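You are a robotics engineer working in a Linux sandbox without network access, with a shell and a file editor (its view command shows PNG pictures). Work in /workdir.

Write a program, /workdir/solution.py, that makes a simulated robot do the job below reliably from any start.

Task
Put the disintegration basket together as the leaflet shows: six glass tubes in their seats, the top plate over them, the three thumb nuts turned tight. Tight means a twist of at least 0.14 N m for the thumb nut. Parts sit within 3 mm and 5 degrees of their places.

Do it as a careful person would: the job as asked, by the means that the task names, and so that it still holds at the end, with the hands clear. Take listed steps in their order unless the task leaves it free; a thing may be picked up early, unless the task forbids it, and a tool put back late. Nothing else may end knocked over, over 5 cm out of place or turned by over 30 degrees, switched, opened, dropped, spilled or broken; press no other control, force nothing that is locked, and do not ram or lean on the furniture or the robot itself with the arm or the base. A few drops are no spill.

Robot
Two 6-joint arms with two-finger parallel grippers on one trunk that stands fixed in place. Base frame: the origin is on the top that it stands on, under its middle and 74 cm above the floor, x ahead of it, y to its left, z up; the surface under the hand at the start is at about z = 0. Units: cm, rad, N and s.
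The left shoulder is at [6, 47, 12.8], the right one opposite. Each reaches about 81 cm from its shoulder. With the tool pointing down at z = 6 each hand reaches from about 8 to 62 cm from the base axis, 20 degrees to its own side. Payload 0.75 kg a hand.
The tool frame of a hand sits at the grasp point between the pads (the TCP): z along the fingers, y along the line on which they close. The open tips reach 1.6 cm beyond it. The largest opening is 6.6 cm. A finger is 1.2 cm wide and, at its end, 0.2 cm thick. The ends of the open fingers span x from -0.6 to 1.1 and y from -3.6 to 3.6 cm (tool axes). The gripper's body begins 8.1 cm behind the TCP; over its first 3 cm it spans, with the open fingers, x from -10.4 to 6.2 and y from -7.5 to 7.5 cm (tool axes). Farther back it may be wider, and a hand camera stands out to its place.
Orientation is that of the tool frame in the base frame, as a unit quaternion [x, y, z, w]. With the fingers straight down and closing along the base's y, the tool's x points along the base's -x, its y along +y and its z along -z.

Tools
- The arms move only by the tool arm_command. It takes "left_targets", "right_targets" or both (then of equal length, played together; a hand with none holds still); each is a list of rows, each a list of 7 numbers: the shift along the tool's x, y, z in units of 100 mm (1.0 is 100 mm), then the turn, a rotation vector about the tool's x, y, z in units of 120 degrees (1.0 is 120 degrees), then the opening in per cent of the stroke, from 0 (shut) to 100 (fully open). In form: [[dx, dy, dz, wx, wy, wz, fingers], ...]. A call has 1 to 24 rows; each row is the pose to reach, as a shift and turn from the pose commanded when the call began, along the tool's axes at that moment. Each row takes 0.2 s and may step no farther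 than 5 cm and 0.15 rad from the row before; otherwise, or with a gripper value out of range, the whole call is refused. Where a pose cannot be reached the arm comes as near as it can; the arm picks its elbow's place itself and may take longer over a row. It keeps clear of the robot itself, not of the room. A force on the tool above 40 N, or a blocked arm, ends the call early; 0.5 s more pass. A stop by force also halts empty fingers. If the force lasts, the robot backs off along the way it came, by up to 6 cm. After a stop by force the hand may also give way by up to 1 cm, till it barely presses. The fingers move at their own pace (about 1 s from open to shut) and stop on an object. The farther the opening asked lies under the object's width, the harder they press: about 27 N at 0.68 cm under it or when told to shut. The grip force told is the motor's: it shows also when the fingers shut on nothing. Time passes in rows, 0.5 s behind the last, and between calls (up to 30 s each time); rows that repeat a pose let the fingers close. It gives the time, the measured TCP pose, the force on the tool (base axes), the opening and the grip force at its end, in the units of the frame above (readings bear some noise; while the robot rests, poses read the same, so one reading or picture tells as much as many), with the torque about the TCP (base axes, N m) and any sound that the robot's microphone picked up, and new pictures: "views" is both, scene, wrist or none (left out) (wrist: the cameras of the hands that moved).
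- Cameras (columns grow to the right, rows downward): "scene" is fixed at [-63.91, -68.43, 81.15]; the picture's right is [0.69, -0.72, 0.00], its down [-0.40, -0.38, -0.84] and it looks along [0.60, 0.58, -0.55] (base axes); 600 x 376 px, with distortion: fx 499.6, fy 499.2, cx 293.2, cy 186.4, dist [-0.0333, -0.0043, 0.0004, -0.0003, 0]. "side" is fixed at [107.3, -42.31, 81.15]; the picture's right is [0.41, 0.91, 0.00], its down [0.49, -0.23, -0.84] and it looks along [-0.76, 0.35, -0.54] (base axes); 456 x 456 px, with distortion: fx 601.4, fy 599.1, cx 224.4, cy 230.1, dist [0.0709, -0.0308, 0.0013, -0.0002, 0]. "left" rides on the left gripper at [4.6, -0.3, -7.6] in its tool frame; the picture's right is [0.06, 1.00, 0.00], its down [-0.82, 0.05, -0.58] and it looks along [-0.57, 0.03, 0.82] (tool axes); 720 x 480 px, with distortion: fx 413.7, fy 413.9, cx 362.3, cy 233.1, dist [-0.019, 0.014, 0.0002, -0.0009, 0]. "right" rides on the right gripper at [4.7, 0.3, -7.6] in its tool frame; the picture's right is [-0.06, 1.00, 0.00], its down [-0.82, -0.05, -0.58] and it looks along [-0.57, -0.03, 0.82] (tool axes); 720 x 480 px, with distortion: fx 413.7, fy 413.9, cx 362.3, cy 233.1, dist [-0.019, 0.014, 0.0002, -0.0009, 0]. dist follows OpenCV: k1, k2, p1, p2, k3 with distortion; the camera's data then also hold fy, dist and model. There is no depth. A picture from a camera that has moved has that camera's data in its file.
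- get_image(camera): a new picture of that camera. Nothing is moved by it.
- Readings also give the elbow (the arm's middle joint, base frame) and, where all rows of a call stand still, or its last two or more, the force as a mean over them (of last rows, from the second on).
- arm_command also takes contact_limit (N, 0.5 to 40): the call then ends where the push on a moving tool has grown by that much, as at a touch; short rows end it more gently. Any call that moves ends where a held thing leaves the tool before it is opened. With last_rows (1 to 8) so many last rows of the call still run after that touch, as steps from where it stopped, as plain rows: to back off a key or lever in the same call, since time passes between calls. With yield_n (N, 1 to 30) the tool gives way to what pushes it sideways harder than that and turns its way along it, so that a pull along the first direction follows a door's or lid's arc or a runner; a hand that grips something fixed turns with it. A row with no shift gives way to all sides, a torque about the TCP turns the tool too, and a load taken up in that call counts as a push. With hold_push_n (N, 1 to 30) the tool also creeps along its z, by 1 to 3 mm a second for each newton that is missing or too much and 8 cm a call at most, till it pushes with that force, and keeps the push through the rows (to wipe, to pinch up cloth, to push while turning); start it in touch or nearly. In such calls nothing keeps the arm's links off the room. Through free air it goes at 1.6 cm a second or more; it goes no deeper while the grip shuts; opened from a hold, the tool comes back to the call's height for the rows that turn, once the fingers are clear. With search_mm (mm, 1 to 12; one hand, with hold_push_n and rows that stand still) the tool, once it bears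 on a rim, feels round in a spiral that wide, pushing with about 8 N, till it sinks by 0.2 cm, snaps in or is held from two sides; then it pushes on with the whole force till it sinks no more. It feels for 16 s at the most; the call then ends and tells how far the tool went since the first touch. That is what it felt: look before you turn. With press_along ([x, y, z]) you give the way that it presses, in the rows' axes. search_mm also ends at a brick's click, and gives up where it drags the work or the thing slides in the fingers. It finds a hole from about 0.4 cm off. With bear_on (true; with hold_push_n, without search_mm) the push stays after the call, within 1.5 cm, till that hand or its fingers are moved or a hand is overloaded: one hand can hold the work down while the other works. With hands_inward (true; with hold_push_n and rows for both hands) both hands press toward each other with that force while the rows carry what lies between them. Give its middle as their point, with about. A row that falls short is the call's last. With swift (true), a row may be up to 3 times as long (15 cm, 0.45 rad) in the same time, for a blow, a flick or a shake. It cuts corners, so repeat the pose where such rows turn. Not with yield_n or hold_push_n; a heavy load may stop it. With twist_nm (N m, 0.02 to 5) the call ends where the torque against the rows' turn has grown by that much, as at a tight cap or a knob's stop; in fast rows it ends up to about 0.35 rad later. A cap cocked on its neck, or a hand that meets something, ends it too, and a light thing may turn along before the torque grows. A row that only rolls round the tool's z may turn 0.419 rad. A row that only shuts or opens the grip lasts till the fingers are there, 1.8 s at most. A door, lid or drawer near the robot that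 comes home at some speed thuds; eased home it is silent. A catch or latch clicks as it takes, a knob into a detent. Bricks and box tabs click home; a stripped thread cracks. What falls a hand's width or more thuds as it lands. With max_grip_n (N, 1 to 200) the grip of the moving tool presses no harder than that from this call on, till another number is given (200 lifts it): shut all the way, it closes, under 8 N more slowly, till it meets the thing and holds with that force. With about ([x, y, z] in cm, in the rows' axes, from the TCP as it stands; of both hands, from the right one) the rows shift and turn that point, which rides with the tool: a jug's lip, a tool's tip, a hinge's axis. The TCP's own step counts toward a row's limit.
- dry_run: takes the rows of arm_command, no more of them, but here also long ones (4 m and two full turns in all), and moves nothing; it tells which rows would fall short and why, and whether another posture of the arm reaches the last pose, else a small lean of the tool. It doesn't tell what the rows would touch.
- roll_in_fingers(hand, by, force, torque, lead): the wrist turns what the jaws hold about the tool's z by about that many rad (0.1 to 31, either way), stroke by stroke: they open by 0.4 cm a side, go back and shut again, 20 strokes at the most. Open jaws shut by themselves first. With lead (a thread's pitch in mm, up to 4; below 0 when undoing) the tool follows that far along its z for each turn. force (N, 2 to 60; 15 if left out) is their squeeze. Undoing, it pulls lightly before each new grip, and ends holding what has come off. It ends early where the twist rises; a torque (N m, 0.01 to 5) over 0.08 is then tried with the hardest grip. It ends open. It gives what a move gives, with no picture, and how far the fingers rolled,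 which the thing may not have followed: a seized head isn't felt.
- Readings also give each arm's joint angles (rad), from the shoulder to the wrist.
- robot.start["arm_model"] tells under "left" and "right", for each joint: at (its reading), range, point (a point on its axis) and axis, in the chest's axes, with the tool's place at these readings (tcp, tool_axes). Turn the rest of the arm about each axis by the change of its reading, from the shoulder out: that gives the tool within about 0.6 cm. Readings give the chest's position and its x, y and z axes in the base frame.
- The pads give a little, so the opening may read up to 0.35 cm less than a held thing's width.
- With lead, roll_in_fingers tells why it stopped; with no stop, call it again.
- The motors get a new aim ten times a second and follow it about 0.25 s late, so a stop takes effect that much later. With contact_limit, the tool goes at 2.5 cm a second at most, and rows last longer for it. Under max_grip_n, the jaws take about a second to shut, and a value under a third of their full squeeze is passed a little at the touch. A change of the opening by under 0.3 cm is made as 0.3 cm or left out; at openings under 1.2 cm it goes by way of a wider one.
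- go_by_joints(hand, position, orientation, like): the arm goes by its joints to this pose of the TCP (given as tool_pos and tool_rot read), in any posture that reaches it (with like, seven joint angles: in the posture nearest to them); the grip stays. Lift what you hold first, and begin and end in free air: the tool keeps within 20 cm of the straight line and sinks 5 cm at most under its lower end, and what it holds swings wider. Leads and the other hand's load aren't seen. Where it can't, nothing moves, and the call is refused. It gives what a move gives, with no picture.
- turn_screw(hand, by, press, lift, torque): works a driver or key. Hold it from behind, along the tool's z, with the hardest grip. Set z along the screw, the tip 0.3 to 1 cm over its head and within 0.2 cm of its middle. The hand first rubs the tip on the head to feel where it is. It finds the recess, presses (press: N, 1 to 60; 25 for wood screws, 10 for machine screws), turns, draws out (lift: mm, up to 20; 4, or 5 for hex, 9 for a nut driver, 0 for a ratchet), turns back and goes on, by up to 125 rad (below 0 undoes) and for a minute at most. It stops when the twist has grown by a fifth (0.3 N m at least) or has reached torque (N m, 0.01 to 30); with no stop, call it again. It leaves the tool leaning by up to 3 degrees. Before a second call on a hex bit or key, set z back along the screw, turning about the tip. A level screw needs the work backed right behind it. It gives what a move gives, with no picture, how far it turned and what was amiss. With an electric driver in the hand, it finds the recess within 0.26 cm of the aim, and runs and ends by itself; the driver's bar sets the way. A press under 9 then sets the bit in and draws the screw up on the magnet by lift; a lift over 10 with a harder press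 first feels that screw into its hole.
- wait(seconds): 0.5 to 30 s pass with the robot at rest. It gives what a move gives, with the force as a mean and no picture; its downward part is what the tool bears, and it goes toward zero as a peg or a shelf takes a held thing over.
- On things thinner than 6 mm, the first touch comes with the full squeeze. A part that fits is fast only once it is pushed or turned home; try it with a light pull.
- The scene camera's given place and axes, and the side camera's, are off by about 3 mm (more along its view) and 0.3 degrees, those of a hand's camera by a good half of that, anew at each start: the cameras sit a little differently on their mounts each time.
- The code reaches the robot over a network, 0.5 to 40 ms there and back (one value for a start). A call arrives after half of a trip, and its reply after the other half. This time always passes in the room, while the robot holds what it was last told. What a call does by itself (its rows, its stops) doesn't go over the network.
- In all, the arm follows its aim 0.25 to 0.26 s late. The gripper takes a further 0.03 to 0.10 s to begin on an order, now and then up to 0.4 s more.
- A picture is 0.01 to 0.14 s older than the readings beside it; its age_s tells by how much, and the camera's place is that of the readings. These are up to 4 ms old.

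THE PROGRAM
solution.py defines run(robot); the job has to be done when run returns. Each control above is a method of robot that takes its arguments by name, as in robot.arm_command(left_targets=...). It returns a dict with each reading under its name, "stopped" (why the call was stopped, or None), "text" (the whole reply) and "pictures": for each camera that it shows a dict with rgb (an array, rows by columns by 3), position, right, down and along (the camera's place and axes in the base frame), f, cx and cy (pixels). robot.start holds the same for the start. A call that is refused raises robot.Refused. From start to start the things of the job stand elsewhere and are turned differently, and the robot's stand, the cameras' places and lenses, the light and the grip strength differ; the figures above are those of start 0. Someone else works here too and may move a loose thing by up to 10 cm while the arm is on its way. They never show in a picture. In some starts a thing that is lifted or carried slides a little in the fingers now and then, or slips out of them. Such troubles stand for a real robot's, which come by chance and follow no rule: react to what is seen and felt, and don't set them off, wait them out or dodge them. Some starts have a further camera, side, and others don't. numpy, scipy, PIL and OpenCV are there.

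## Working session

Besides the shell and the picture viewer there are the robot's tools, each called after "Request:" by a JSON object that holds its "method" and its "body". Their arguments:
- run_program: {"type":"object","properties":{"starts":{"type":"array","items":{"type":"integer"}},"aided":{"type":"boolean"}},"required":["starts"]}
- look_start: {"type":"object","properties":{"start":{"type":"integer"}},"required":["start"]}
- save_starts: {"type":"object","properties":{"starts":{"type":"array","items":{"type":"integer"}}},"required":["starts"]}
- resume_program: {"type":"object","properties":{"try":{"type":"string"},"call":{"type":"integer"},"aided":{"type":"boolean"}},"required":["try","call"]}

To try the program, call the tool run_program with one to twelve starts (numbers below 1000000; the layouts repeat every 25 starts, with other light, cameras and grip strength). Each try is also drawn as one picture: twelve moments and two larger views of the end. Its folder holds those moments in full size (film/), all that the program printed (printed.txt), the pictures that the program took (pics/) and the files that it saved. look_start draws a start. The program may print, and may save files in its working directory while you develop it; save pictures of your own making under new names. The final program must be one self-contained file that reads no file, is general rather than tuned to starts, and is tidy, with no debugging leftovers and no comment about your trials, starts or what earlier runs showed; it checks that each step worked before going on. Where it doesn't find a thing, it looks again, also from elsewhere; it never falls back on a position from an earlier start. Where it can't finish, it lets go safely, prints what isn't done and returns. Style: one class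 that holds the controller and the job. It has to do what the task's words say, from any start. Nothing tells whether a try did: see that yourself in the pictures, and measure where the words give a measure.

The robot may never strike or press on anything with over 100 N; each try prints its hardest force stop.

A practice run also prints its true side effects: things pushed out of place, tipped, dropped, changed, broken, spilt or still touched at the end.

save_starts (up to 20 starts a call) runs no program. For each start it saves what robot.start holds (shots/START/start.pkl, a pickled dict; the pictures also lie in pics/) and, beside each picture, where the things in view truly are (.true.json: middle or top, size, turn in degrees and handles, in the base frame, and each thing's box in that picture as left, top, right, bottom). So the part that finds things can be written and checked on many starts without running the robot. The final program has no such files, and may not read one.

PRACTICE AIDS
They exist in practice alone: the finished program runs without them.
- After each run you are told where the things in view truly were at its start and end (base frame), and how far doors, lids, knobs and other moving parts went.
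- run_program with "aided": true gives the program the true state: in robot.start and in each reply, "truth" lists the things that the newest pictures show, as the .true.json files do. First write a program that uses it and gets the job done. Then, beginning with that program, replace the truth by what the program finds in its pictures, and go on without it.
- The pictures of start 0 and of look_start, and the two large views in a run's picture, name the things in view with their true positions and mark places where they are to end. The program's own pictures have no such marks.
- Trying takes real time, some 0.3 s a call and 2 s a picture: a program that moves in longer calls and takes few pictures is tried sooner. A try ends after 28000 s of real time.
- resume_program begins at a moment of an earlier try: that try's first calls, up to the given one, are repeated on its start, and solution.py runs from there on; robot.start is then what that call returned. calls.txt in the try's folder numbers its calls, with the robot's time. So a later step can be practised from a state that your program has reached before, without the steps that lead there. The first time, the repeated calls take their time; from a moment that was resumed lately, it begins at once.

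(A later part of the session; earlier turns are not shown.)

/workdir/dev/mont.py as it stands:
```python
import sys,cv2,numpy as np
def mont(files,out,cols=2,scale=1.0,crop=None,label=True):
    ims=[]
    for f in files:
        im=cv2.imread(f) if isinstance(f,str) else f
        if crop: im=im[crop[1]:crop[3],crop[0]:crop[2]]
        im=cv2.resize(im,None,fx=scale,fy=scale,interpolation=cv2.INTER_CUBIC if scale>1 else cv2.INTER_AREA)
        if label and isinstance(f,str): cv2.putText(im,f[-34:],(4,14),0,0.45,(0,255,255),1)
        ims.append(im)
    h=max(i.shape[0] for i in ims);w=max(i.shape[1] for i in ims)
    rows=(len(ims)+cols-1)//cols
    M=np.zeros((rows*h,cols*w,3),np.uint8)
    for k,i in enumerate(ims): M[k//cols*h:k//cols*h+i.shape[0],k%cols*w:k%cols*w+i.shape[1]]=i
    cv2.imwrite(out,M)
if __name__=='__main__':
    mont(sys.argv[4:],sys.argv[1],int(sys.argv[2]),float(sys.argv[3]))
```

Request:
{"method": "run_program", "body": {"starts": [0], "aided": true}}

```text
start 0: the program ran to its end; ended at 23 s after 34 calls; force stops 0; side effects: none; picture: runs/004_start0/film.png
truly, at the start (base frame, cm): basket frame middle [18.9, 6.1, 4.6], turned 51.0 degrees; basket tube middle [10.4, 35.1, 3.9], turned -117.0 degrees; basket tube middle [17.6, 31.0, 4.7], turned 21.0 degrees; basket tube middle [19.8, 24.6, 4.7], turned -4.0 degrees; basket tube middle [23.9, 25.4, 4.7], turned -173.0 degrees; basket tube middle [16.6, 14.1, 1.8], turned 180.0 degrees; basket tube middle [14.8, 23.9, 4.7], turned 28.0 degrees; basket top plate middle [24.5, -13.9, 3.2], turned 163.0 degrees; thumb nut middle [8.4, -31.9, 0.6], turned 158.0 degrees; thumb nut middle [22.5, -31.0, 1.0], turned 174.0 degrees; thumb nut middle [15.5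, -21.3, 1.4], turned -13.0 degrees; basket leaflet middle [49.1, -0.2, 13.3], turned -101.0 degrees; top plate holder middle [20.0, -20.5, 0.4], turned -90.0 degrees; basket tube holder middle [20.0, 28.5, 1.0], turned -90.0 degrees
truly, at the end (base frame, cm): basket frame middle [18.9, 6.1, 4.6], turned 51.0 degrees; basket tube middle [10.4, 35.1, 3.9], turned -117.0 degrees; basket tube middle [17.6, 31.0, 4.7], turned 21.0 degrees; basket tube middle [19.8, 24.6, 4.7], turned -4.0 degrees; basket tube middle [23.9, 25.4, 4.7], turned -173.0 degrees; basket tube middle [16.6, 14.1, 1.8], turned 180.0 degrees; basket tube middle [14.8, 23.9, 4.7], turned 28.0 degrees; basket top plate middle [24.5, -13.9, 3.2], turned 163.0 degrees; thumb nut middle [8.4, -31.9, 0.6], turned 158.0 degrees; thumb nut middle [22.5, -31.0, 1.0], turned 174.0 degrees; thumb nut middle [15.5, -21.3, 1.4], turned -13.0 degrees; top plate holder middle [20.0, -20.5, 0.4], turned -90.0 degrees; basket tube holder middle [20.0, 28.5, 1.0], turned -90.0 degrees; basket leaflet middle [49.1, -0.2, 13.3], turned -101.0 degrees
elbow: [10.11, -39.7, 42.19]
chest position: [0.0, -0.01, 12.82]
chest axes: [[1.0, 0.0, 0.0], [0.0, 1.0, 0.0], [0.0, 0.0, 1.0]]
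taken
dict_keys(['stopped', 'text', 'taken', 'truth', 'pictures'])
right [22, -1, 20] -> [21.72, -1.34, 19.22] [-1.52  0.87  0.49] [1.408, 0.382, 0.0, 1.222, -0.419, 1.496, 1.417] [-3.4, -13.9, -3.7] 3.4 None 0.9
right [22, -8, 24] -> [21.99, -7.57, 22.84] [-1.39  0.51 -0.07] [1.379, 0.159, 0.0, 1.426, -0.424, 1.499, 1.395] [3.7, 14.2, 2.6] 4.4 None 0.6
right [20, -16, 12] -> [19.96, -15.98, 11.13] [-1.44  0.56  0.05] [1.14, 0.14, 0.0, 1.806, 0.014, 1.396, 0.087] [5.0, 14.0, -0.5] 6.0 None 1.07
right [22, -16, 10] -> [21.88, -16.09, 9.23] [-1.33  0.84  0.06] [1.103, -0.07, 0.0, 2.143, -0.016, 0.834, 0.066] [5.5, 11.0, 0.0] 7.4 None 0.92
right [15.5, -22, 6] -> [15.64, -21.96, 5.52] [-0.88  0.15  0.16] [1.206, -0.099, 0.0, 2.304, -0.003, 0.953, 0.155] [4.5, 9.7, -3.4] 8.3 None 0.62
right [22.5, -31, 5] -> [22.34, -31.04, 4.68] [-0.97  0.76  0.  ] [0.775, -0.202, 0.0, 2.447, -0.003, 0.918, -0.271] [6.2, 8.6, -1.4] 9.5 None 0.74
right [22.5, -31, 5] -> [22.39, -31.08, 4.64] [-0.57  0.8   0.34] [0.77, -0.202, 0.0, 2.45, 0.003, 0.913, 0.759] [7.1, 6.4, 0.3] 11.0 None 0.89
right [8.4, -30, 5] -> [8.42, -30.0, 4.86] [-0.41  0.03 -0.25] [1.431, -0.422, 0.0, 2.627, 0.0, 0.944, 0.389] [0.4, 8.2, -2.1] 12.4 None 1.05
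right [20, -25, 22] -> [19.76, -25.15, 21.56] [-0.46  0.1   0.14] [1.019, -0.099, 0.0, 1.77, -0.014, 1.829, -0.033] [-5.0, -8.4, -5.4] 14.1 None 1.1
left [20, 25, 22] -> [20.05, 24.86, 21.5] [1.06 0.79 0.22] [1.012, -0.077, 0.0, 1.751, -0.01, 1.841, -0.035] [4.9, -9.9, 3.6] 15.4 None 0.95
left [18.9, 8, 18] -> [18.79, 8.44, 17.45] [ 1.25  0.38 -0.05] [1.251, 0.183, 0.0, 1.515, -0.002, 1.468, 0.028] [-3.9, 10.1, -2.5] 16.5 None 0.82
left [18.9, 7, 13] -> [18.93, 7.18, 12.81] [ 0.48  0.08 -0.05] [1.257, 0.244, 0.0, 1.585, 0.0, 1.321, 0.033] [0.8, 0.3, 4.2] 17.4 None 0.6
left [18.9, 3, 13] -> [19.02, 3.27, 12.39] [0.69 0.18 0.03] [1.272, 0.724, 0.0, 0.88, 0.023, 1.988, 0.054] [-5.2, 18.8, -3.9] 18.9 None 1.17
left [18.9, 12, 13] -> [18.76, 12.06, 12.11] [1.66 0.82 0.23] [1.22, -0.033, 0.0, 1.995, 0.003, 0.953, 0.0] [3.6, -11.3, 0.3] 20.9 None 1.38
left [20, 25, 13] -> [20.02, 24.86, 12.5] [ 0.52  0.34 -0.05] [1.005, -0.246, 0.0, 2.187, 0.0, 1.213, -0.216] [4.1, -9.0, -1.6] 21.9 None 0.68
left [20, 25, 25] -> [19.98, 24.97, 24.13] [ 1.16  0.86 -0.05] [1.005, -0.307, 0.0, 1.848, 0.002, 1.627, -0.22] [0.6, -2.1, -5.4] 23.1 None 0.79
```

```bash
cd /workdir; ls runs/004_start0 runs/004_start0/pics | head -80; head -30 runs/004_start0/printed.txt; cat runs/004_start0/calls.txt | head -8; python3 dev/mont.py v/a.png 2 1.3 runs/004_start0/pics/00{1,2,3,4}_right.png
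```

```text
runs/004_start0:
calls.txt
film
film.png
log.pkl
pics
printed.txt
solution.py

runs/004_start0/pics:
000_left.json
000_left.png
000_right.json
000_right.png
000_scene.json
000_scene.png
000_side.json
000_side.png
002_right.json
002_right.png
004_right.json
004_right.png
006_right.json
006_right.png
009_right.json
009_right.png
011_right.json
011_right.png
013_right.json
013_right.png
015_right.json
015_right.png
017_right.json
017_right.png
020_right.json
020_right.png
022_right.json
022_right.png
024_left.json
024_left.png
026_left.json
026_left.png
028_left.json
028_left.png
031_left.json
031_left.png
033_left.json
033_left.png
035_left.json
035_left.png
037_left.json
037_left.png
/workdir/runs/004_start0 ['.link', 'solution.py', 'printed.txt', 'pics'] True 2 3.13.15 (main, Aug  5 2026, 12:25:43) [GCC 15.3.0]
['Refused', 'start']
dict_keys(['stopped', 'text', 'clock', 'left_tool_pos', 'left_tool_rot', 'left_contact_force', 'left_ft_torque', 'left_opening', 'left_grasp_force', 'left_joint angles', 'left_elbow', 'right_tool_pos', 'right_tool_rot', 'right_contact_force', 'right_ft_torque', 'right_opening', 'right_grasp_force', 'right_joint angles', 'right_elbow', 'chest position', 'chest axes', 'truth', 'pictures', 'arm_model'])
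right [24, -14, 22] -> [24.23, -13.91, 21.01] [-1.37  0.92  0.34] [1.066, 0.082, 0.0, 1.531, 0.003, 1.559, 1.059] [7.5, 13.1, 4.8] 2.2 None 1.97
clock: 2.2
left_tool_pos: [31.63, 27.36, 32.4]
left_tool_rot: [0.001, 1.0, 0.003, -0.004]
left_contact_force: [0.5, -1.7, 0.6]
left_ft_torque: [0.12, -0.03, 0.02]
left_opening: 6.6
left_grasp_force: 0.0
left_joint angles: [0.653, -0.066, 0.0, 1.323, 0.0, 1.897, 0.649]
left_elbow: [9.2, 44.62, 43.1]
right_tool_pos: [24.23, -13.91, 21.01]
right_tool_rot: [-0.003, 1.0, -0.012, -0.008]
right_contact_force: [7.5, 13.1, 4.8]
right_ft_torque: [-0.31, 0.08, 0.02]
right_opening: 6.6
right_grasp_force: 0.1
right_joint angles: [1.066, 0.082, 0.0, 1.531, 0.003, 1.559, 1.059]
right_elbow: [10.11, -39.7, 42.19]
chest position: [0.0, -0.01, 12.82]
chest axes: [[1.0, 0.0, 0.0], [0.0, 1.0, 0.0], [0.0, 0.0, 1.0]]
taken
dict_keys(['stopped', 'text', 'taken', 'truth', 'pictures'])
right [22, -1, 20] -> [21.72, -1.34, 19.22] [-1.52  0.87  0.49] [1.408, 0.382, 0.0, 1.222, -0.419, 1.496, 1.417] [-3.4, -13.9, -3.7] 3.4 None 0.9
right [22, -8, 24] -> [21.99, -7.57, 22.84] [-1.39  0.51 -0.07] [1.379, 0.159, 0.0, 1.426, -0.424, 1.499, 1.395] [3.7, 14.2, 2.6] 4.4 None 0.6
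right [20, -16, 12] -> [19.96, -15.98, 11.13] [-1.44  0.56  0.05] [1.14, 0.14, 0.0, 1.806, 0.014, 1.396, 0.087] [5.0, 14.0, -0.5] 6.0 None 1.07
right [22, -16, 10] -> [21.88, -16.09, 9.23] [-1.33  0.84  0.06] [1.103, -0.07, 0.0, 2.143, -0.016, 0.834, 0.066] [5.5, 11.0, 0.0] 7.4 None 0.92
right [15.5, -22, 6] -> [15.64, -21.96, 5.52] [-0.88  0.15  0.16] [1.206, -0.099, 0.0, 2.304, -0.003, 0.953, 0.155] [4.5, 9.7, -3.4] 8.3 None 0.62
1 2.2 s go_by_joints
2 2.2 s get_image
3 3.4 s go_by_joints
4 3.4 s get_image
5 4.4 s go_by_joints
6 4.4 s get_image
7 6.0 s go_by_joints
8 6.0 s get_image[ WARN:0@0.009] global loadsave.cpp:275 findDecoder imread_('runs/004_start0/pics/001_right.png'): can't open/read file: check file path/integrity
Traceback (most recent call last):
  File "/workdir/dev/mont.py", line 16, in <module>
    mont(sys.argv[4:],sys.argv[1],int(sys.argv[2]),float(sys.argv[3]))
    ~~~~^^^^^^^^^^^^^^^^^^^^^^^^^^^^^^^^^^^^^^^^^^^^^^^^^^^^^^^^^^^^^^
  File "/workdir/dev/mont.py", line 7, in mont
    im=cv2.resize(im,None,fx=scale,fy=scale,interpolation=cv2.INTER_CUBIC if scale>1 else cv2.INTER_AREA)
cv2.error: OpenCV(4.12.0) /io/opencv/modules/imgproc/src/resize.cpp:4208: error: (-215:Assertion failed) !ssize.empty() in function 'resize'
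```

```bash
cd /workdir; P=runs/004_start0/pics; python3 dev/mont.py v/a.png 2 1.2 $P/00{2,4,6,9}_right.png $P/01{1,3}_right.png;  python3 dev/mont.py v/b.png 2 1.2 $P/015_right.png $P/022_right.png $P/0{24,28,31,35}_left.png
```

```text
(no output)
```

View /workdir/v/a.png

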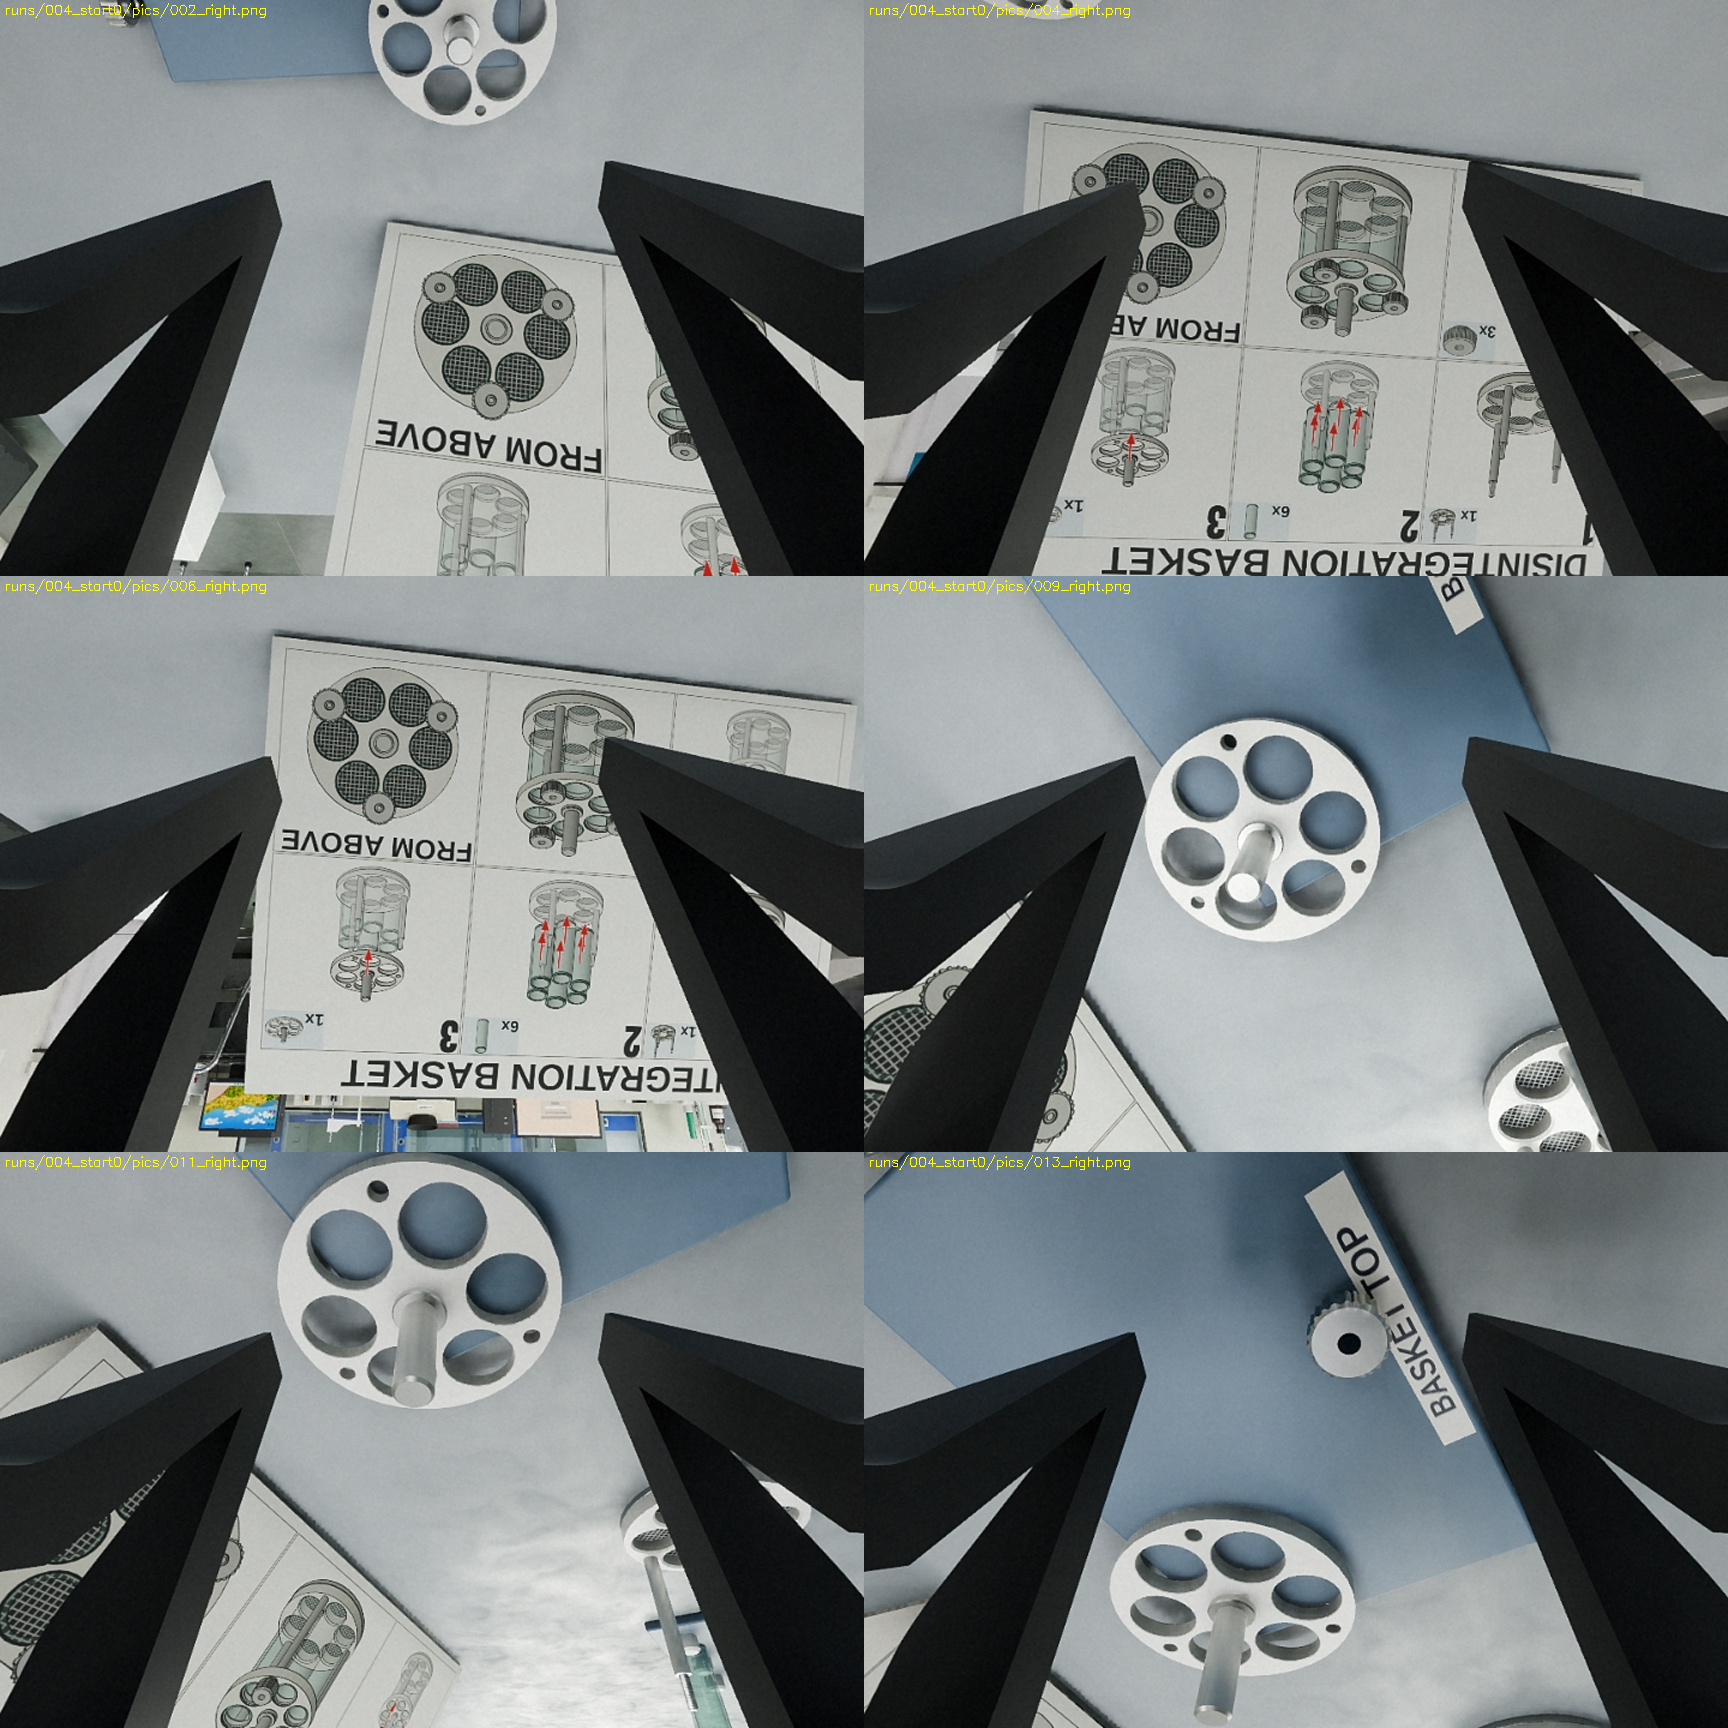

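View /workdir/v/b.png

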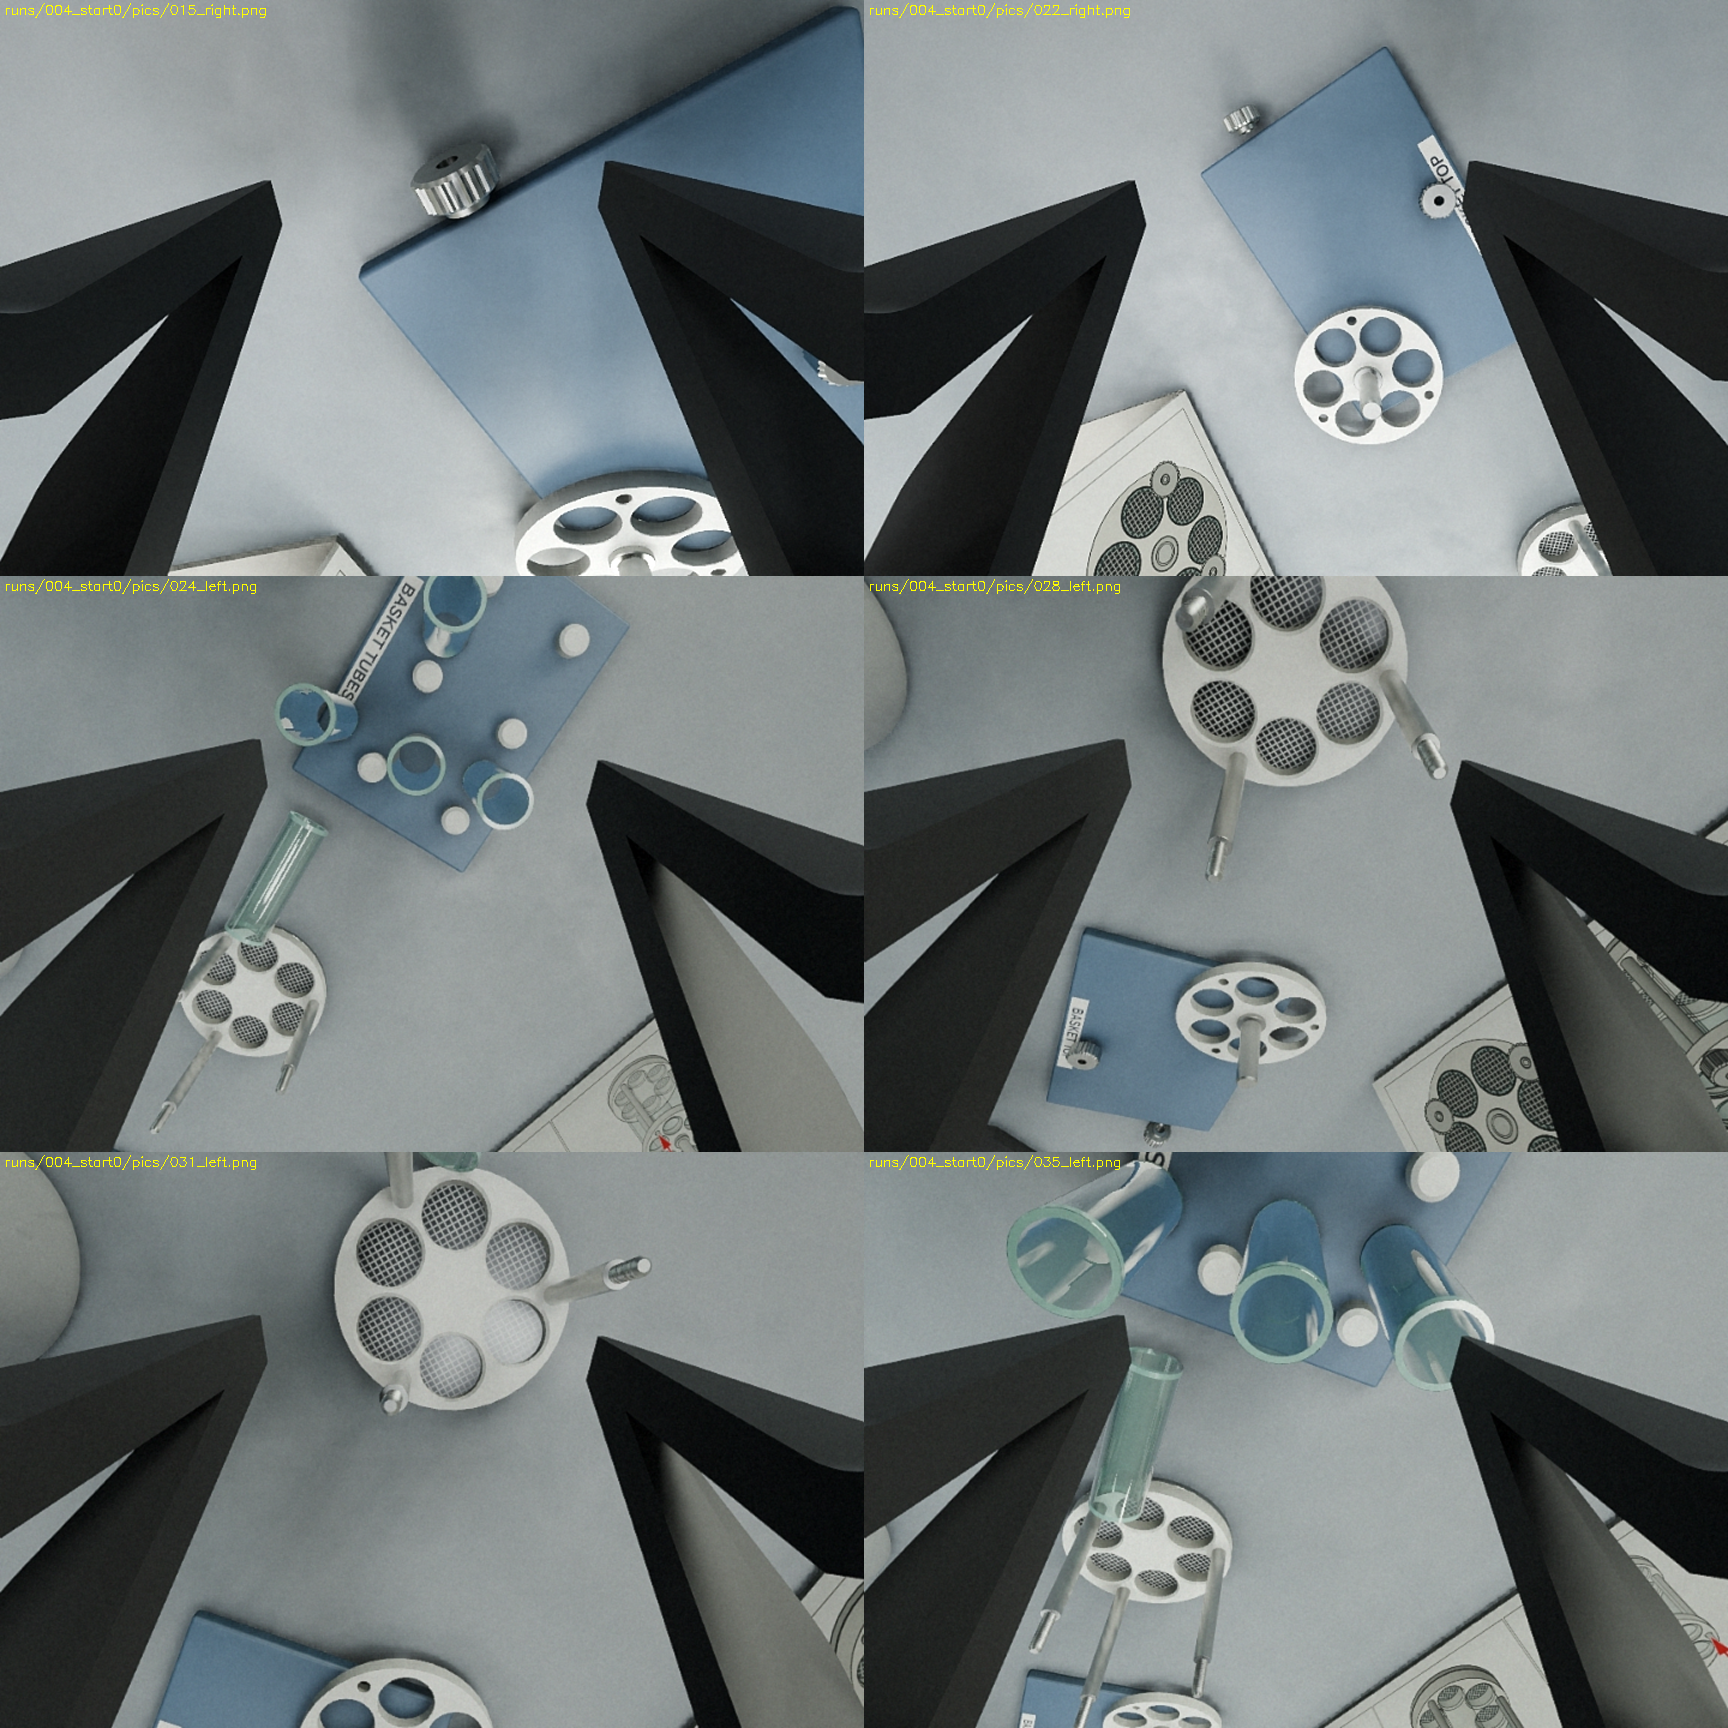

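```bash
cd /workdir; cat > /tmp/z.py <<'E'
import sys; sys.path.insert(0,'dev')
from mont import *
P='runs/004_start0/pics/'
def c(f,x,y,w,h,s,flip=False):
    im=cv2.imread(P+f)[y:y+h,x:x+w]
    if flip: im=im[::-1,::-1].copy()
    return cv2.resize(im,None,fx=s,fy=s,interpolation=cv2.INTER_CUBIC)
mont([c('004_right.png',170,120,400,330,2.0,True),c('028_left.png',230,0,280,270,2.5),c('015_right.png',320,100,130,110,6),c('011_right.png',220,0,270,230,3)],'v/a.png',2)
E
python3 /tmp/z.py; pip list 2>/dev/null; which gcc g++ cc; free -g
```

```text
               total        used        free      shared  buff/cache   available
Mem:               3           0           3           0           0           3
Swap:              0           0           0which: no gcc in (/usr/local/sbin:/usr/local/bin:/usr/sbin:/usr/bin:/sbin:/bin)
which: no g++ in (/usr/local/sbin:/usr/local/bin:/usr/sbin:/usr/bin:/sbin:/bin)
which: no cc in (/usr/local/sbin:/usr/local/bin:/usr/sbin:/usr/bin:/sbin:/bin)
```

View /workdir/v/a.png

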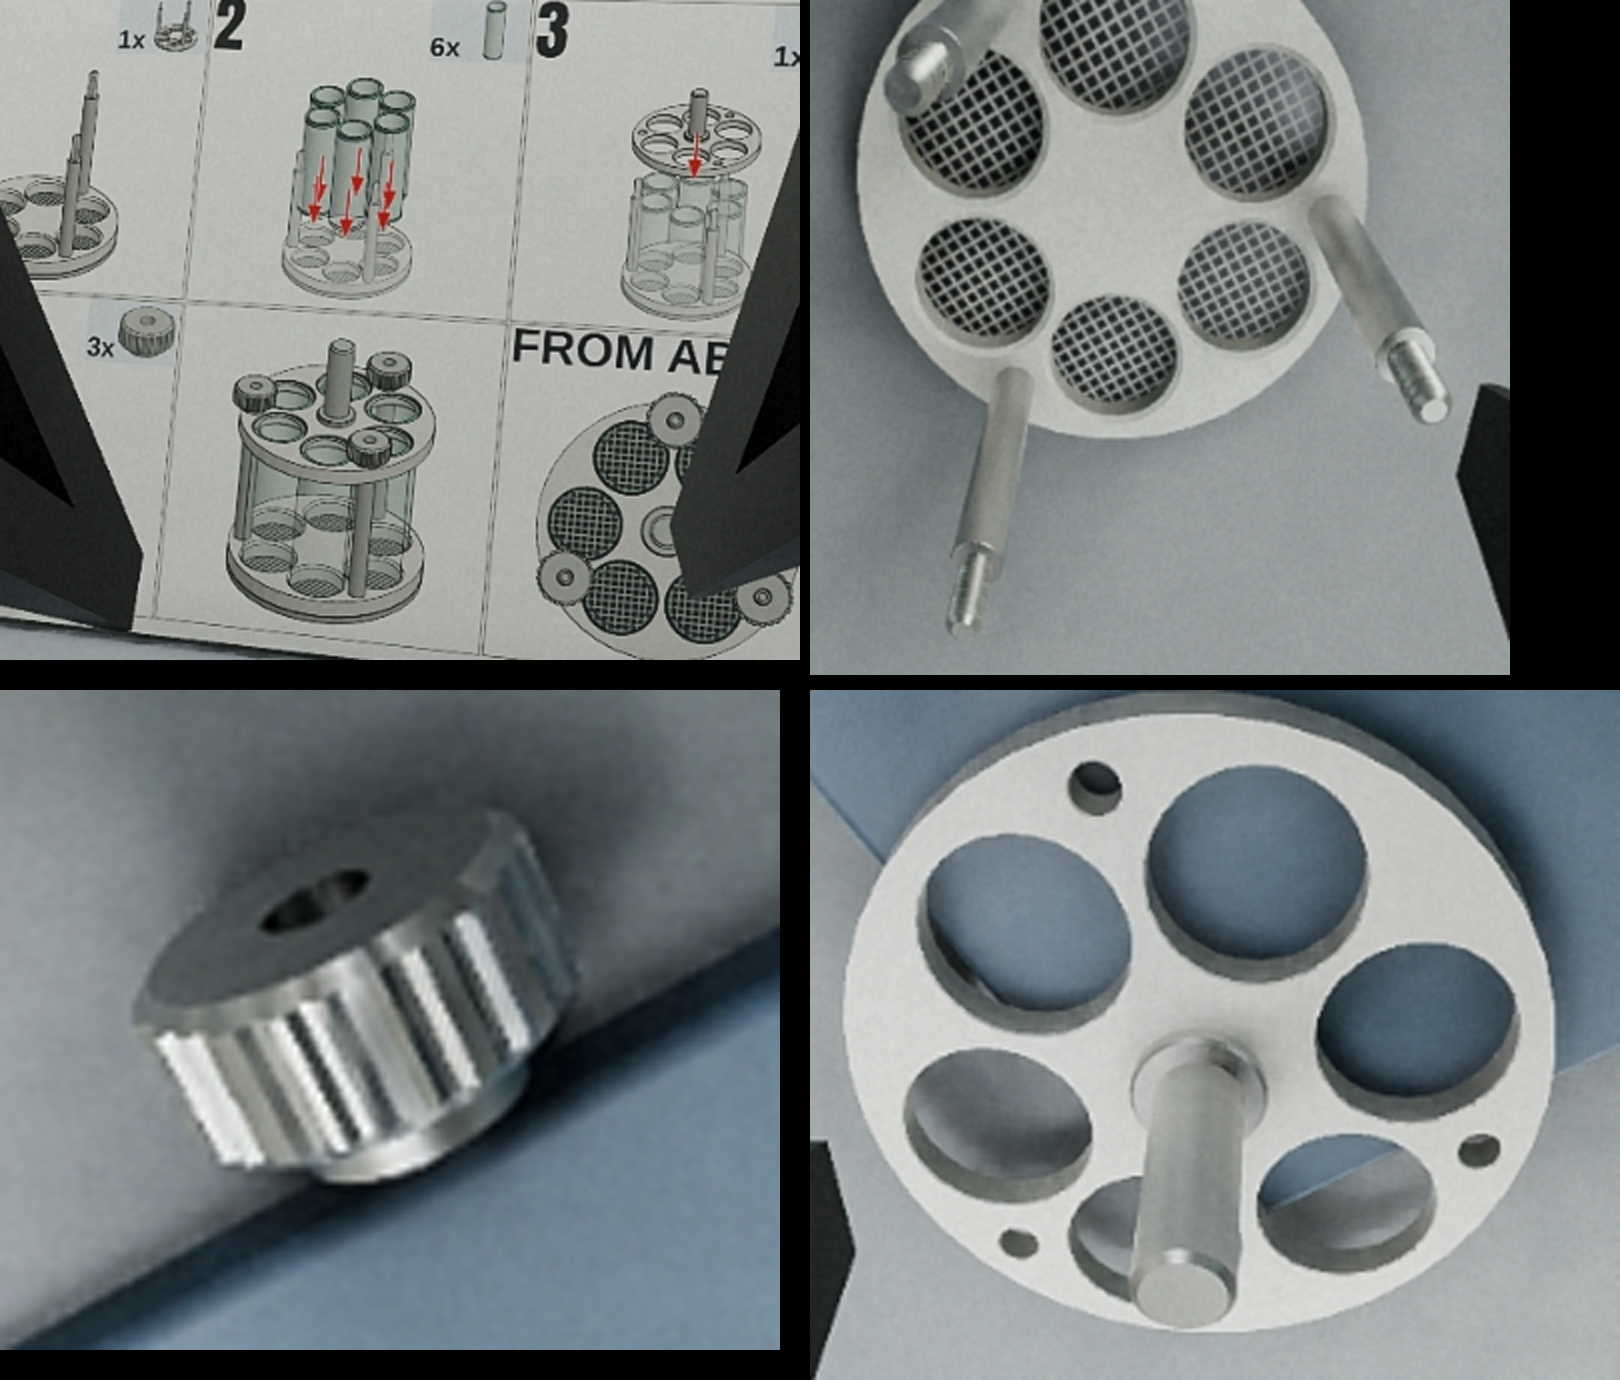

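```bash
cd /workdir; cat > solution.py <<'E'
import numpy as np, pickle, os, sys, time
from scipy.spatial.transform import Rotation as Rot

def down(yaw, pitch=0.0, roll=0.0):
    return Rot.from_euler('z', yaw, degrees=True) * Rot.from_quat([0,1,0,0]) * Rot.from_euler('y', pitch, degrees=True)* Rot.from_euler('x', roll, degrees=True)
SH={'left':np.array([6,47.]),'right':np.array([6,-47.])}
def run(robot):
    log=[]
    T={t['name']:t for t in robot.start['truth']}
    rng=np.random.default_rng(1)
    def go(h,p,R,pic=True,tag=''):
        try:
            r=robot.go_by_joints(hand=h,position=[float(x) for x in p],orientation=[float(x) for x in R.as_quat()])
        except robot.Refused as e:
            print('refused',h,np.round(p,1),str(e)[:100]); return
        if r['stopped']: print(r['stopped'])
        if pic:
            q=robot.get_image(camera=h)
            log.append(dict(h=h,p=p,q=R.as_quat(),r=r,pic=q['pictures'][h],tag=tag))
        return r
    park={'left':([20,32,24],down(-50)),'right':([20,-32,24],down(50))}
    for h in park: go(h,*park[h],pic=False)
    for h in ('right','left'):
        for name,n in (('basket top plate',14),('basket frame',26)):
            c=np.array(T[name]['centre']); c[2]=1.5
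            d=c[:2]-SH[h]
            if np.hypot(*d)>60: continue
            az=np.degrees(np.arctan2(d[1],d[0]))
            for k in range(n):
                yaw=az+rng.uniform(-1,1)*(100 if k%2 else 30); pitch=rng.uniform(-30,25) if k%3==0 else 0; roll=rng.uniform(-20,20) if k%5==0 else 0
                R=down(yaw,pitch,roll)
                cam=R.apply([4.6,0,-7.6]); a=np.radians(rng.uniform(20,30)); look=R.apply([-np.sin(a),0,np.cos(a)])
                z=rng.uniform(13.5,20) if 'frame' in name else rng.uniform(10,20)
                s=(z+cam[2]-c[2])/-look[2]
                p=c-look*s-cam
                if p[0]>29 or np.hypot(p[0],p[1])<12: continue
                go(h,p,R,tag=name)
        go(h,*park[h],pic=False)
    pickle.dump(dict(log=log,truth=robot.start['truth'],model=robot.start['arm_model']),open('log.pkl','wb'))
E
```

```text
(no output)
```

Request:
{"method": "run_program", "body": {"starts": [2,3,13,18], "aided": true}}

```text
start 2: the program ran to its end; ended at 110 s after 133 calls; force stops 0; side effects: none; picture: runs/005_start2/film.png
truly, at the start (base frame, cm): basket frame middle [21.0, 4.1, 4.6], turned 137.0 degrees; basket tube middle [14.5, 35.3, 4.7], turned -123.0 degrees; basket tube middle [18.0, 28.5, 4.7], turned -90.0 degrees; basket tube middle [21.1, 17.9, 3.9], turned -31.0 degrees; basket tube middle [29.7, 40.5, 1.2], turned -44.0 degrees; basket tube middle [31.5, 36.0, 1.2], turned 96.0 degrees; basket tube middle [13.1, 18.3, 3.9], turned 135.0 degrees; basket top plate middle [18.5, -14.2, 3.2], turned 16.0 degrees; thumb nut middle [9.8, -26.4, 0.6], turned -84.0 degrees; thumb nut middle [23.5, -28.8, 1.4], turned -157.0 degrees; thumb nut middle [23.2, -24.3, 1.4], turned -71.0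 degrees; basket leaflet middle [46.2, 6.4, 13.3], turned -78.0 degrees; top plate holder middle [18.3, -22.3, 0.4], turned -71.0 degrees; basket tube holder middle [20.0, 28.5, 1.0], turned -90.0 degrees
truly, at the end (base frame, cm): basket frame middle [21.0, 4.1, 4.6], turned 137.0 degrees; basket tube middle [14.5, 35.3, 4.7], turned -123.0 degrees; basket tube middle [18.0, 28.5, 4.7], turned -90.0 degrees; basket tube middle [21.1, 17.9, 3.9], turned -31.0 degrees; basket tube middle [29.7, 40.5, 1.2], turned -44.0 degrees; basket tube middle [31.5, 36.0, 1.2], turned 96.0 degrees; basket tube middle [13.1, 18.3, 3.9], turned 135.0 degrees; basket top plate middle [18.5, -14.2, 3.2], turned 16.0 degrees; thumb nut middle [9.8, -26.4, 0.6], turned -84.0 degrees; thumb nut middle [23.5, -28.8, 1.4], turned -157.0 degrees; thumb nut middle [23.2, -24.3, 1.4], turned -71.0 degrees; basket tube holder middle [20.0, 28.5, 1.0], turned -90.0 degrees; top plate holder middle [18.3, -22.3, 0.4], turned -71.0 degrees; basket leaflet middle [46.2, 6.4, 13.3], turned -78.0 degrees
refused right [22.7  2.7 14.8] it found no way there; nothing moved

start 3: the program ran to its end; ended at 107 s after 132 calls; force stops 0; side effects: none; picture: runs/005_start3/film.png
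truly, at the start (base frame, cm): basket frame middle [19.6, -3.2, 4.6], turned 69.0 degrees; basket tube middle [9.2, 33.1, 3.9], turned -176.0 degrees; basket tube middle [13.9, 28.8, 4.7], turned -149.0 degrees; basket tube middle [13.5, 15.1, 3.9], turned 3.0 degrees; basket tube middle [21.7, 14.9, 3.9], turned 108.0 degrees; basket tube middle [18.2, 21.9, 4.7], turned -73.0 degrees; basket tube middle [12.3, 20.0, 4.7], turned 2.0 degrees; basket top plate middle [18.6, -21.1, 3.2], turned -83.0 degrees; thumb nut middle [9.0, -28.6, 1.4], turned 36.0 degrees; thumb nut middle [9.6, -17.4, 1.4], turned -44.0 degrees; thumb nut middle [19.3, -34.7, 1.4], turned -52.0 degrees; basket leaflet middle [43.8, 1.7, 13.3], turned -104.0 degrees; basket tube holder middle [18.0, 27.2, 1.0], turned -91.0 degrees; top plate holder middle [15.3, -26.0, 0.4], turned -91.0 degrees
truly, at the end (base frame, cm): basket frame middle [19.6, -3.2, 4.6], turned 69.0 degrees; basket tube middle [9.2, 33.1, 3.9], turned -176.0 degrees; basket tube middle [13.9, 28.8, 4.7], turned -149.0 degrees; basket tube middle [13.5, 15.1, 3.9], turned 3.0 degrees; basket tube middle [21.7, 14.9, 3.9], turned 108.0 degrees; basket tube middle [18.2, 21.9, 4.7], turned -73.0 degrees; basket tube middle [12.3, 20.0, 4.7], turned 2.0 degrees; basket top plate middle [18.6, -21.1, 3.2], turned -83.0 degrees; thumb nut middle [9.0, -28.6, 1.4], turned 36.0 degrees; thumb nut middle [9.6, -17.4, 1.4], turned -44.0 degrees; thumb nut middle [19.3, -34.7, 1.4], turned -52.0 degrees; basket tube holder middle [18.0, 27.2, 1.0], turned -91.0 degrees; top plate holder middle [15.3, -26.0, 0.4], turned -91.0 degrees; basket leaflet middle [43.8, 1.7, 13.3], turned -104.0 degrees

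start 13: the program ran to its end; ended at 108 s after 132 calls; force stops 0; side effects: none; picture: runs/005_start13/film.png
truly, at the start (base frame, cm): basket frame middle [19.7, -2.7, 4.6], turned -165.0 degrees; basket tube middle [3.2, 31.0, 3.9], turned -141.0 degrees; basket tube middle [10.7, 12.5, 3.9], turned 58.0 degrees; basket tube middle [18.6, 17.8, 4.7], turned 126.0 degrees; basket tube middle [18.6, 29.3, 4.7], turned -90.0 degrees; basket tube middle [20.6, 34.4, 3.9], turned -120.0 degrees; basket tube middle [21.3, 13.3, 3.9], turned -164.0 degrees; basket top plate middle [10.9, -18.8, 3.2], turned 177.0 degrees; thumb nut middle [8.2, -33.8, 1.4], turned -69.0 degrees; thumb nut middle [17.8, -35.2, 1.4], turned 57.0 degrees; thumb nut middle [14.4, -26.8, 1.4], turned -134.0 degrees; basket leaflet middle [41.6, -3.2, 13.3], turned -96.0 degrees; basket tube holder middle [15.0, 23.5, 1.0], turned -90.0 degrees; top plate holder middle [14.0, -26.4, 0.4], turned -89.0 degrees
truly, at the end (base frame, cm): basket frame middle [19.7, -2.7, 4.6], turned -165.0 degrees; basket tube middle [3.2, 31.0, 3.9], turned -141.0 degrees; basket tube middle [10.7, 12.5, 3.9], turned 58.0 degrees; basket tube middle [18.6, 17.8, 4.7], turned 126.0 degrees; basket tube middle [18.6, 29.3, 4.7], turned -90.0 degrees; basket tube middle [20.6, 34.4, 3.9], turned -120.0 degrees; basket tube middle [21.3, 13.3, 3.9], turned -164.0 degrees; basket top plate middle [10.9, -18.8, 3.2], turned 177.0 degrees; thumb nut middle [8.2, -33.8, 1.4], turned -69.0 degrees; thumb nut middle [17.8, -35.2, 1.4], turned 57.0 degrees; thumb nut middle [14.4, -26.8, 1.4], turned -134.0 degrees; top plate holder middle [14.0, -26.4, 0.4], turned -89.0 degrees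; basket tube holder middle [15.0, 23.5, 1.0], turned -90.0 degrees; basket leaflet middle [41.6, -3.2, 13.3], turned -96.0 degrees

start 18: the program ran to its end; ended at 109 s after 134 calls; force stops 0; side effects: none; picture: runs/005_start18/film.png
truly, at the start (base frame, cm): basket frame middle [20.6, -0.5, 4.6], turned -14.0 degrees; basket tube middle [13.4, 34.4, 3.9], turned 34.0 degrees; basket tube middle [20.2, 24.0, 4.7], turned -152.0 degrees; basket tube middle [16.6, 15.2, 4.7], turned -173.0 degrees; basket tube middle [29.9, 21.3, 1.2], turned -90.0 degrees; basket tube middle [8.2, 24.9, 1.3], turned -86.0 degrees; basket tube middle [23.8, 13.0, 3.9], turned -53.0 degrees; basket top plate middle [23.0, -19.0, 3.2], turned 58.0 degrees; thumb nut middle [10.1, -31.0, 0.6], turned -5.0 degrees; thumb nut middle [21.6, -36.5, 0.6], turned 63.0 degrees; thumb nut middle [23.8, -30.4, 1.4], turned -140.0 degrees; basket leaflet middle [43.0, 6.1, 13.3], turned -92.0 degrees; basket tube holder middle [20.0, 23.5, 1.0], turned -90.0 degrees; top plate holder middle [21.2, -24.7, 0.4], turned -88.0 degrees
truly, at the end (base frame, cm): basket frame middle [20.6, -0.5, 4.6], turned -14.0 degrees; basket tube middle [13.4, 34.4, 3.9], turned 34.0 degrees; basket tube middle [20.2, 24.0, 4.7], turned -152.0 degrees; basket tube middle [16.6, 15.2, 4.7], turned -173.0 degrees; basket tube middle [29.9, 21.3, 1.2], turned -90.0 degrees; basket tube middle [8.2, 24.9, 1.3], turned -86.0 degrees; basket tube middle [23.8, 13.0, 3.9], turned -53.0 degrees; basket top plate middle [23.0, -19.0, 3.2], turned 58.0 degrees; thumb nut middle [10.1, -31.0, 0.6], turned -5.0 degrees; thumb nut middle [21.6, -36.5, 0.6], turned 63.0 degrees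; thumb nut middle [23.8, -30.4, 1.4], turned -140.0 degrees; top plate holder middle [21.2, -24.7, 0.4], turned -88.0 degrees; basket tube holder middle [20.0, 23.5, 1.0], turned -90.0 degrees; basket leaflet middle [43.0, 6.1, 13.3], turned -92.0 degrees
```

```bash
cd /workdir; cat > dev/tk.py <<'E'
import numpy as np, cv2, pickle
from scipy.spatial.transform import Rotation as Rot
def hom(R=None,t=(0,0,0)):
    T=np.eye(4)
    if R is not None: T[:3,:3]=R
    T[:3,3]=t; return T
def rv(w): return Rot.from_rotvec(w).as_matrix()
def rz(a): return rv([0,0,a])
def app(T,P): return np.asarray(P)@T[:3,:3].T+T[:3,3]
inv=np.linalg.inv
class View:
    def __init__(s,p):
        s.rgb=p['rgb']; s.f=np.array([p['f'],p.get('fy',p['f'])]); s.c=np.array([p['cx'],p['cy']]); s.dist=np.array(p['dist'],float)
        R=np.array([p['right'],p['down'],p['along']]).T; u,_,v=np.linalg.svd(R)
        s.T=hom(u@v,p['position']); s.g=cv2.cvtColor(s.rgb,cv2.COLOR_RGB2GRAY).astype(np.float32)
    def pc(s,P):
        x=P[...,0]/P[...,2]; y=P[...,1]/P[...,2]; r=x*x+y*y; k1,k2,p1,p2,k3=s.dist
        k=1+r*(k1+r*(k2+r*k3))
        return np.stack([x*k+2*p1*x*y+p2*(r+2*x*x),y*k+p1*(r+2*y*y)+2*p2*x*y],-1)*s.f+s.c
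    def proj(s,P,T=None): return s.pc(app(inv(s.T if T is None else T),P))
    def sample(s,img,uv):
        return cv2.remap(img,uv[...,0].astype(np.float32),uv[...,1].astype(np.float32),cv2.INTER_LINEAR,borderMode=cv2.BORDER_REPLICATE)
    def rect(s,T,F,half,res,z=0):
        a=np.arange(-half,half+1e-6,res); X,Y=np.meshgrid(a,-a)
        uv=s.proj(app(F,np.stack([X,Y,np.full_like(X,z)],-1)),T)
        return s.sample(s.rgb,uv)
E
cat > /tmp/a.py <<'E'
import sys; sys.path.insert(0,'dev')
from tk import *; from mont import mont
D=pickle.load(open('runs/005_start3/log.pkl','rb'))
T={t['name']:t for t in D['truth']}
ims=[]
for e in D['log'][::3]:
    v=View(e['pic']); t=T[e['tag']]
    z=1.4 if 'plate' in e['tag'] else 1.0
    F=hom(rz(np.radians(t['yaw'])),[*t['centre'][:2],z])
    im=v.rect(None,F,7,0.05)[:,:,::-1].copy()
    cv2.circle(im,(140,140),92,(0,0,255),1); cv2.putText(im,e['h'],(3,12),0,.5,(0,255,255))
    ims.append(im)
mont(ims,'v/a.png',6)
E
python3 /tmp/a.py
```

```text
(no output)
```

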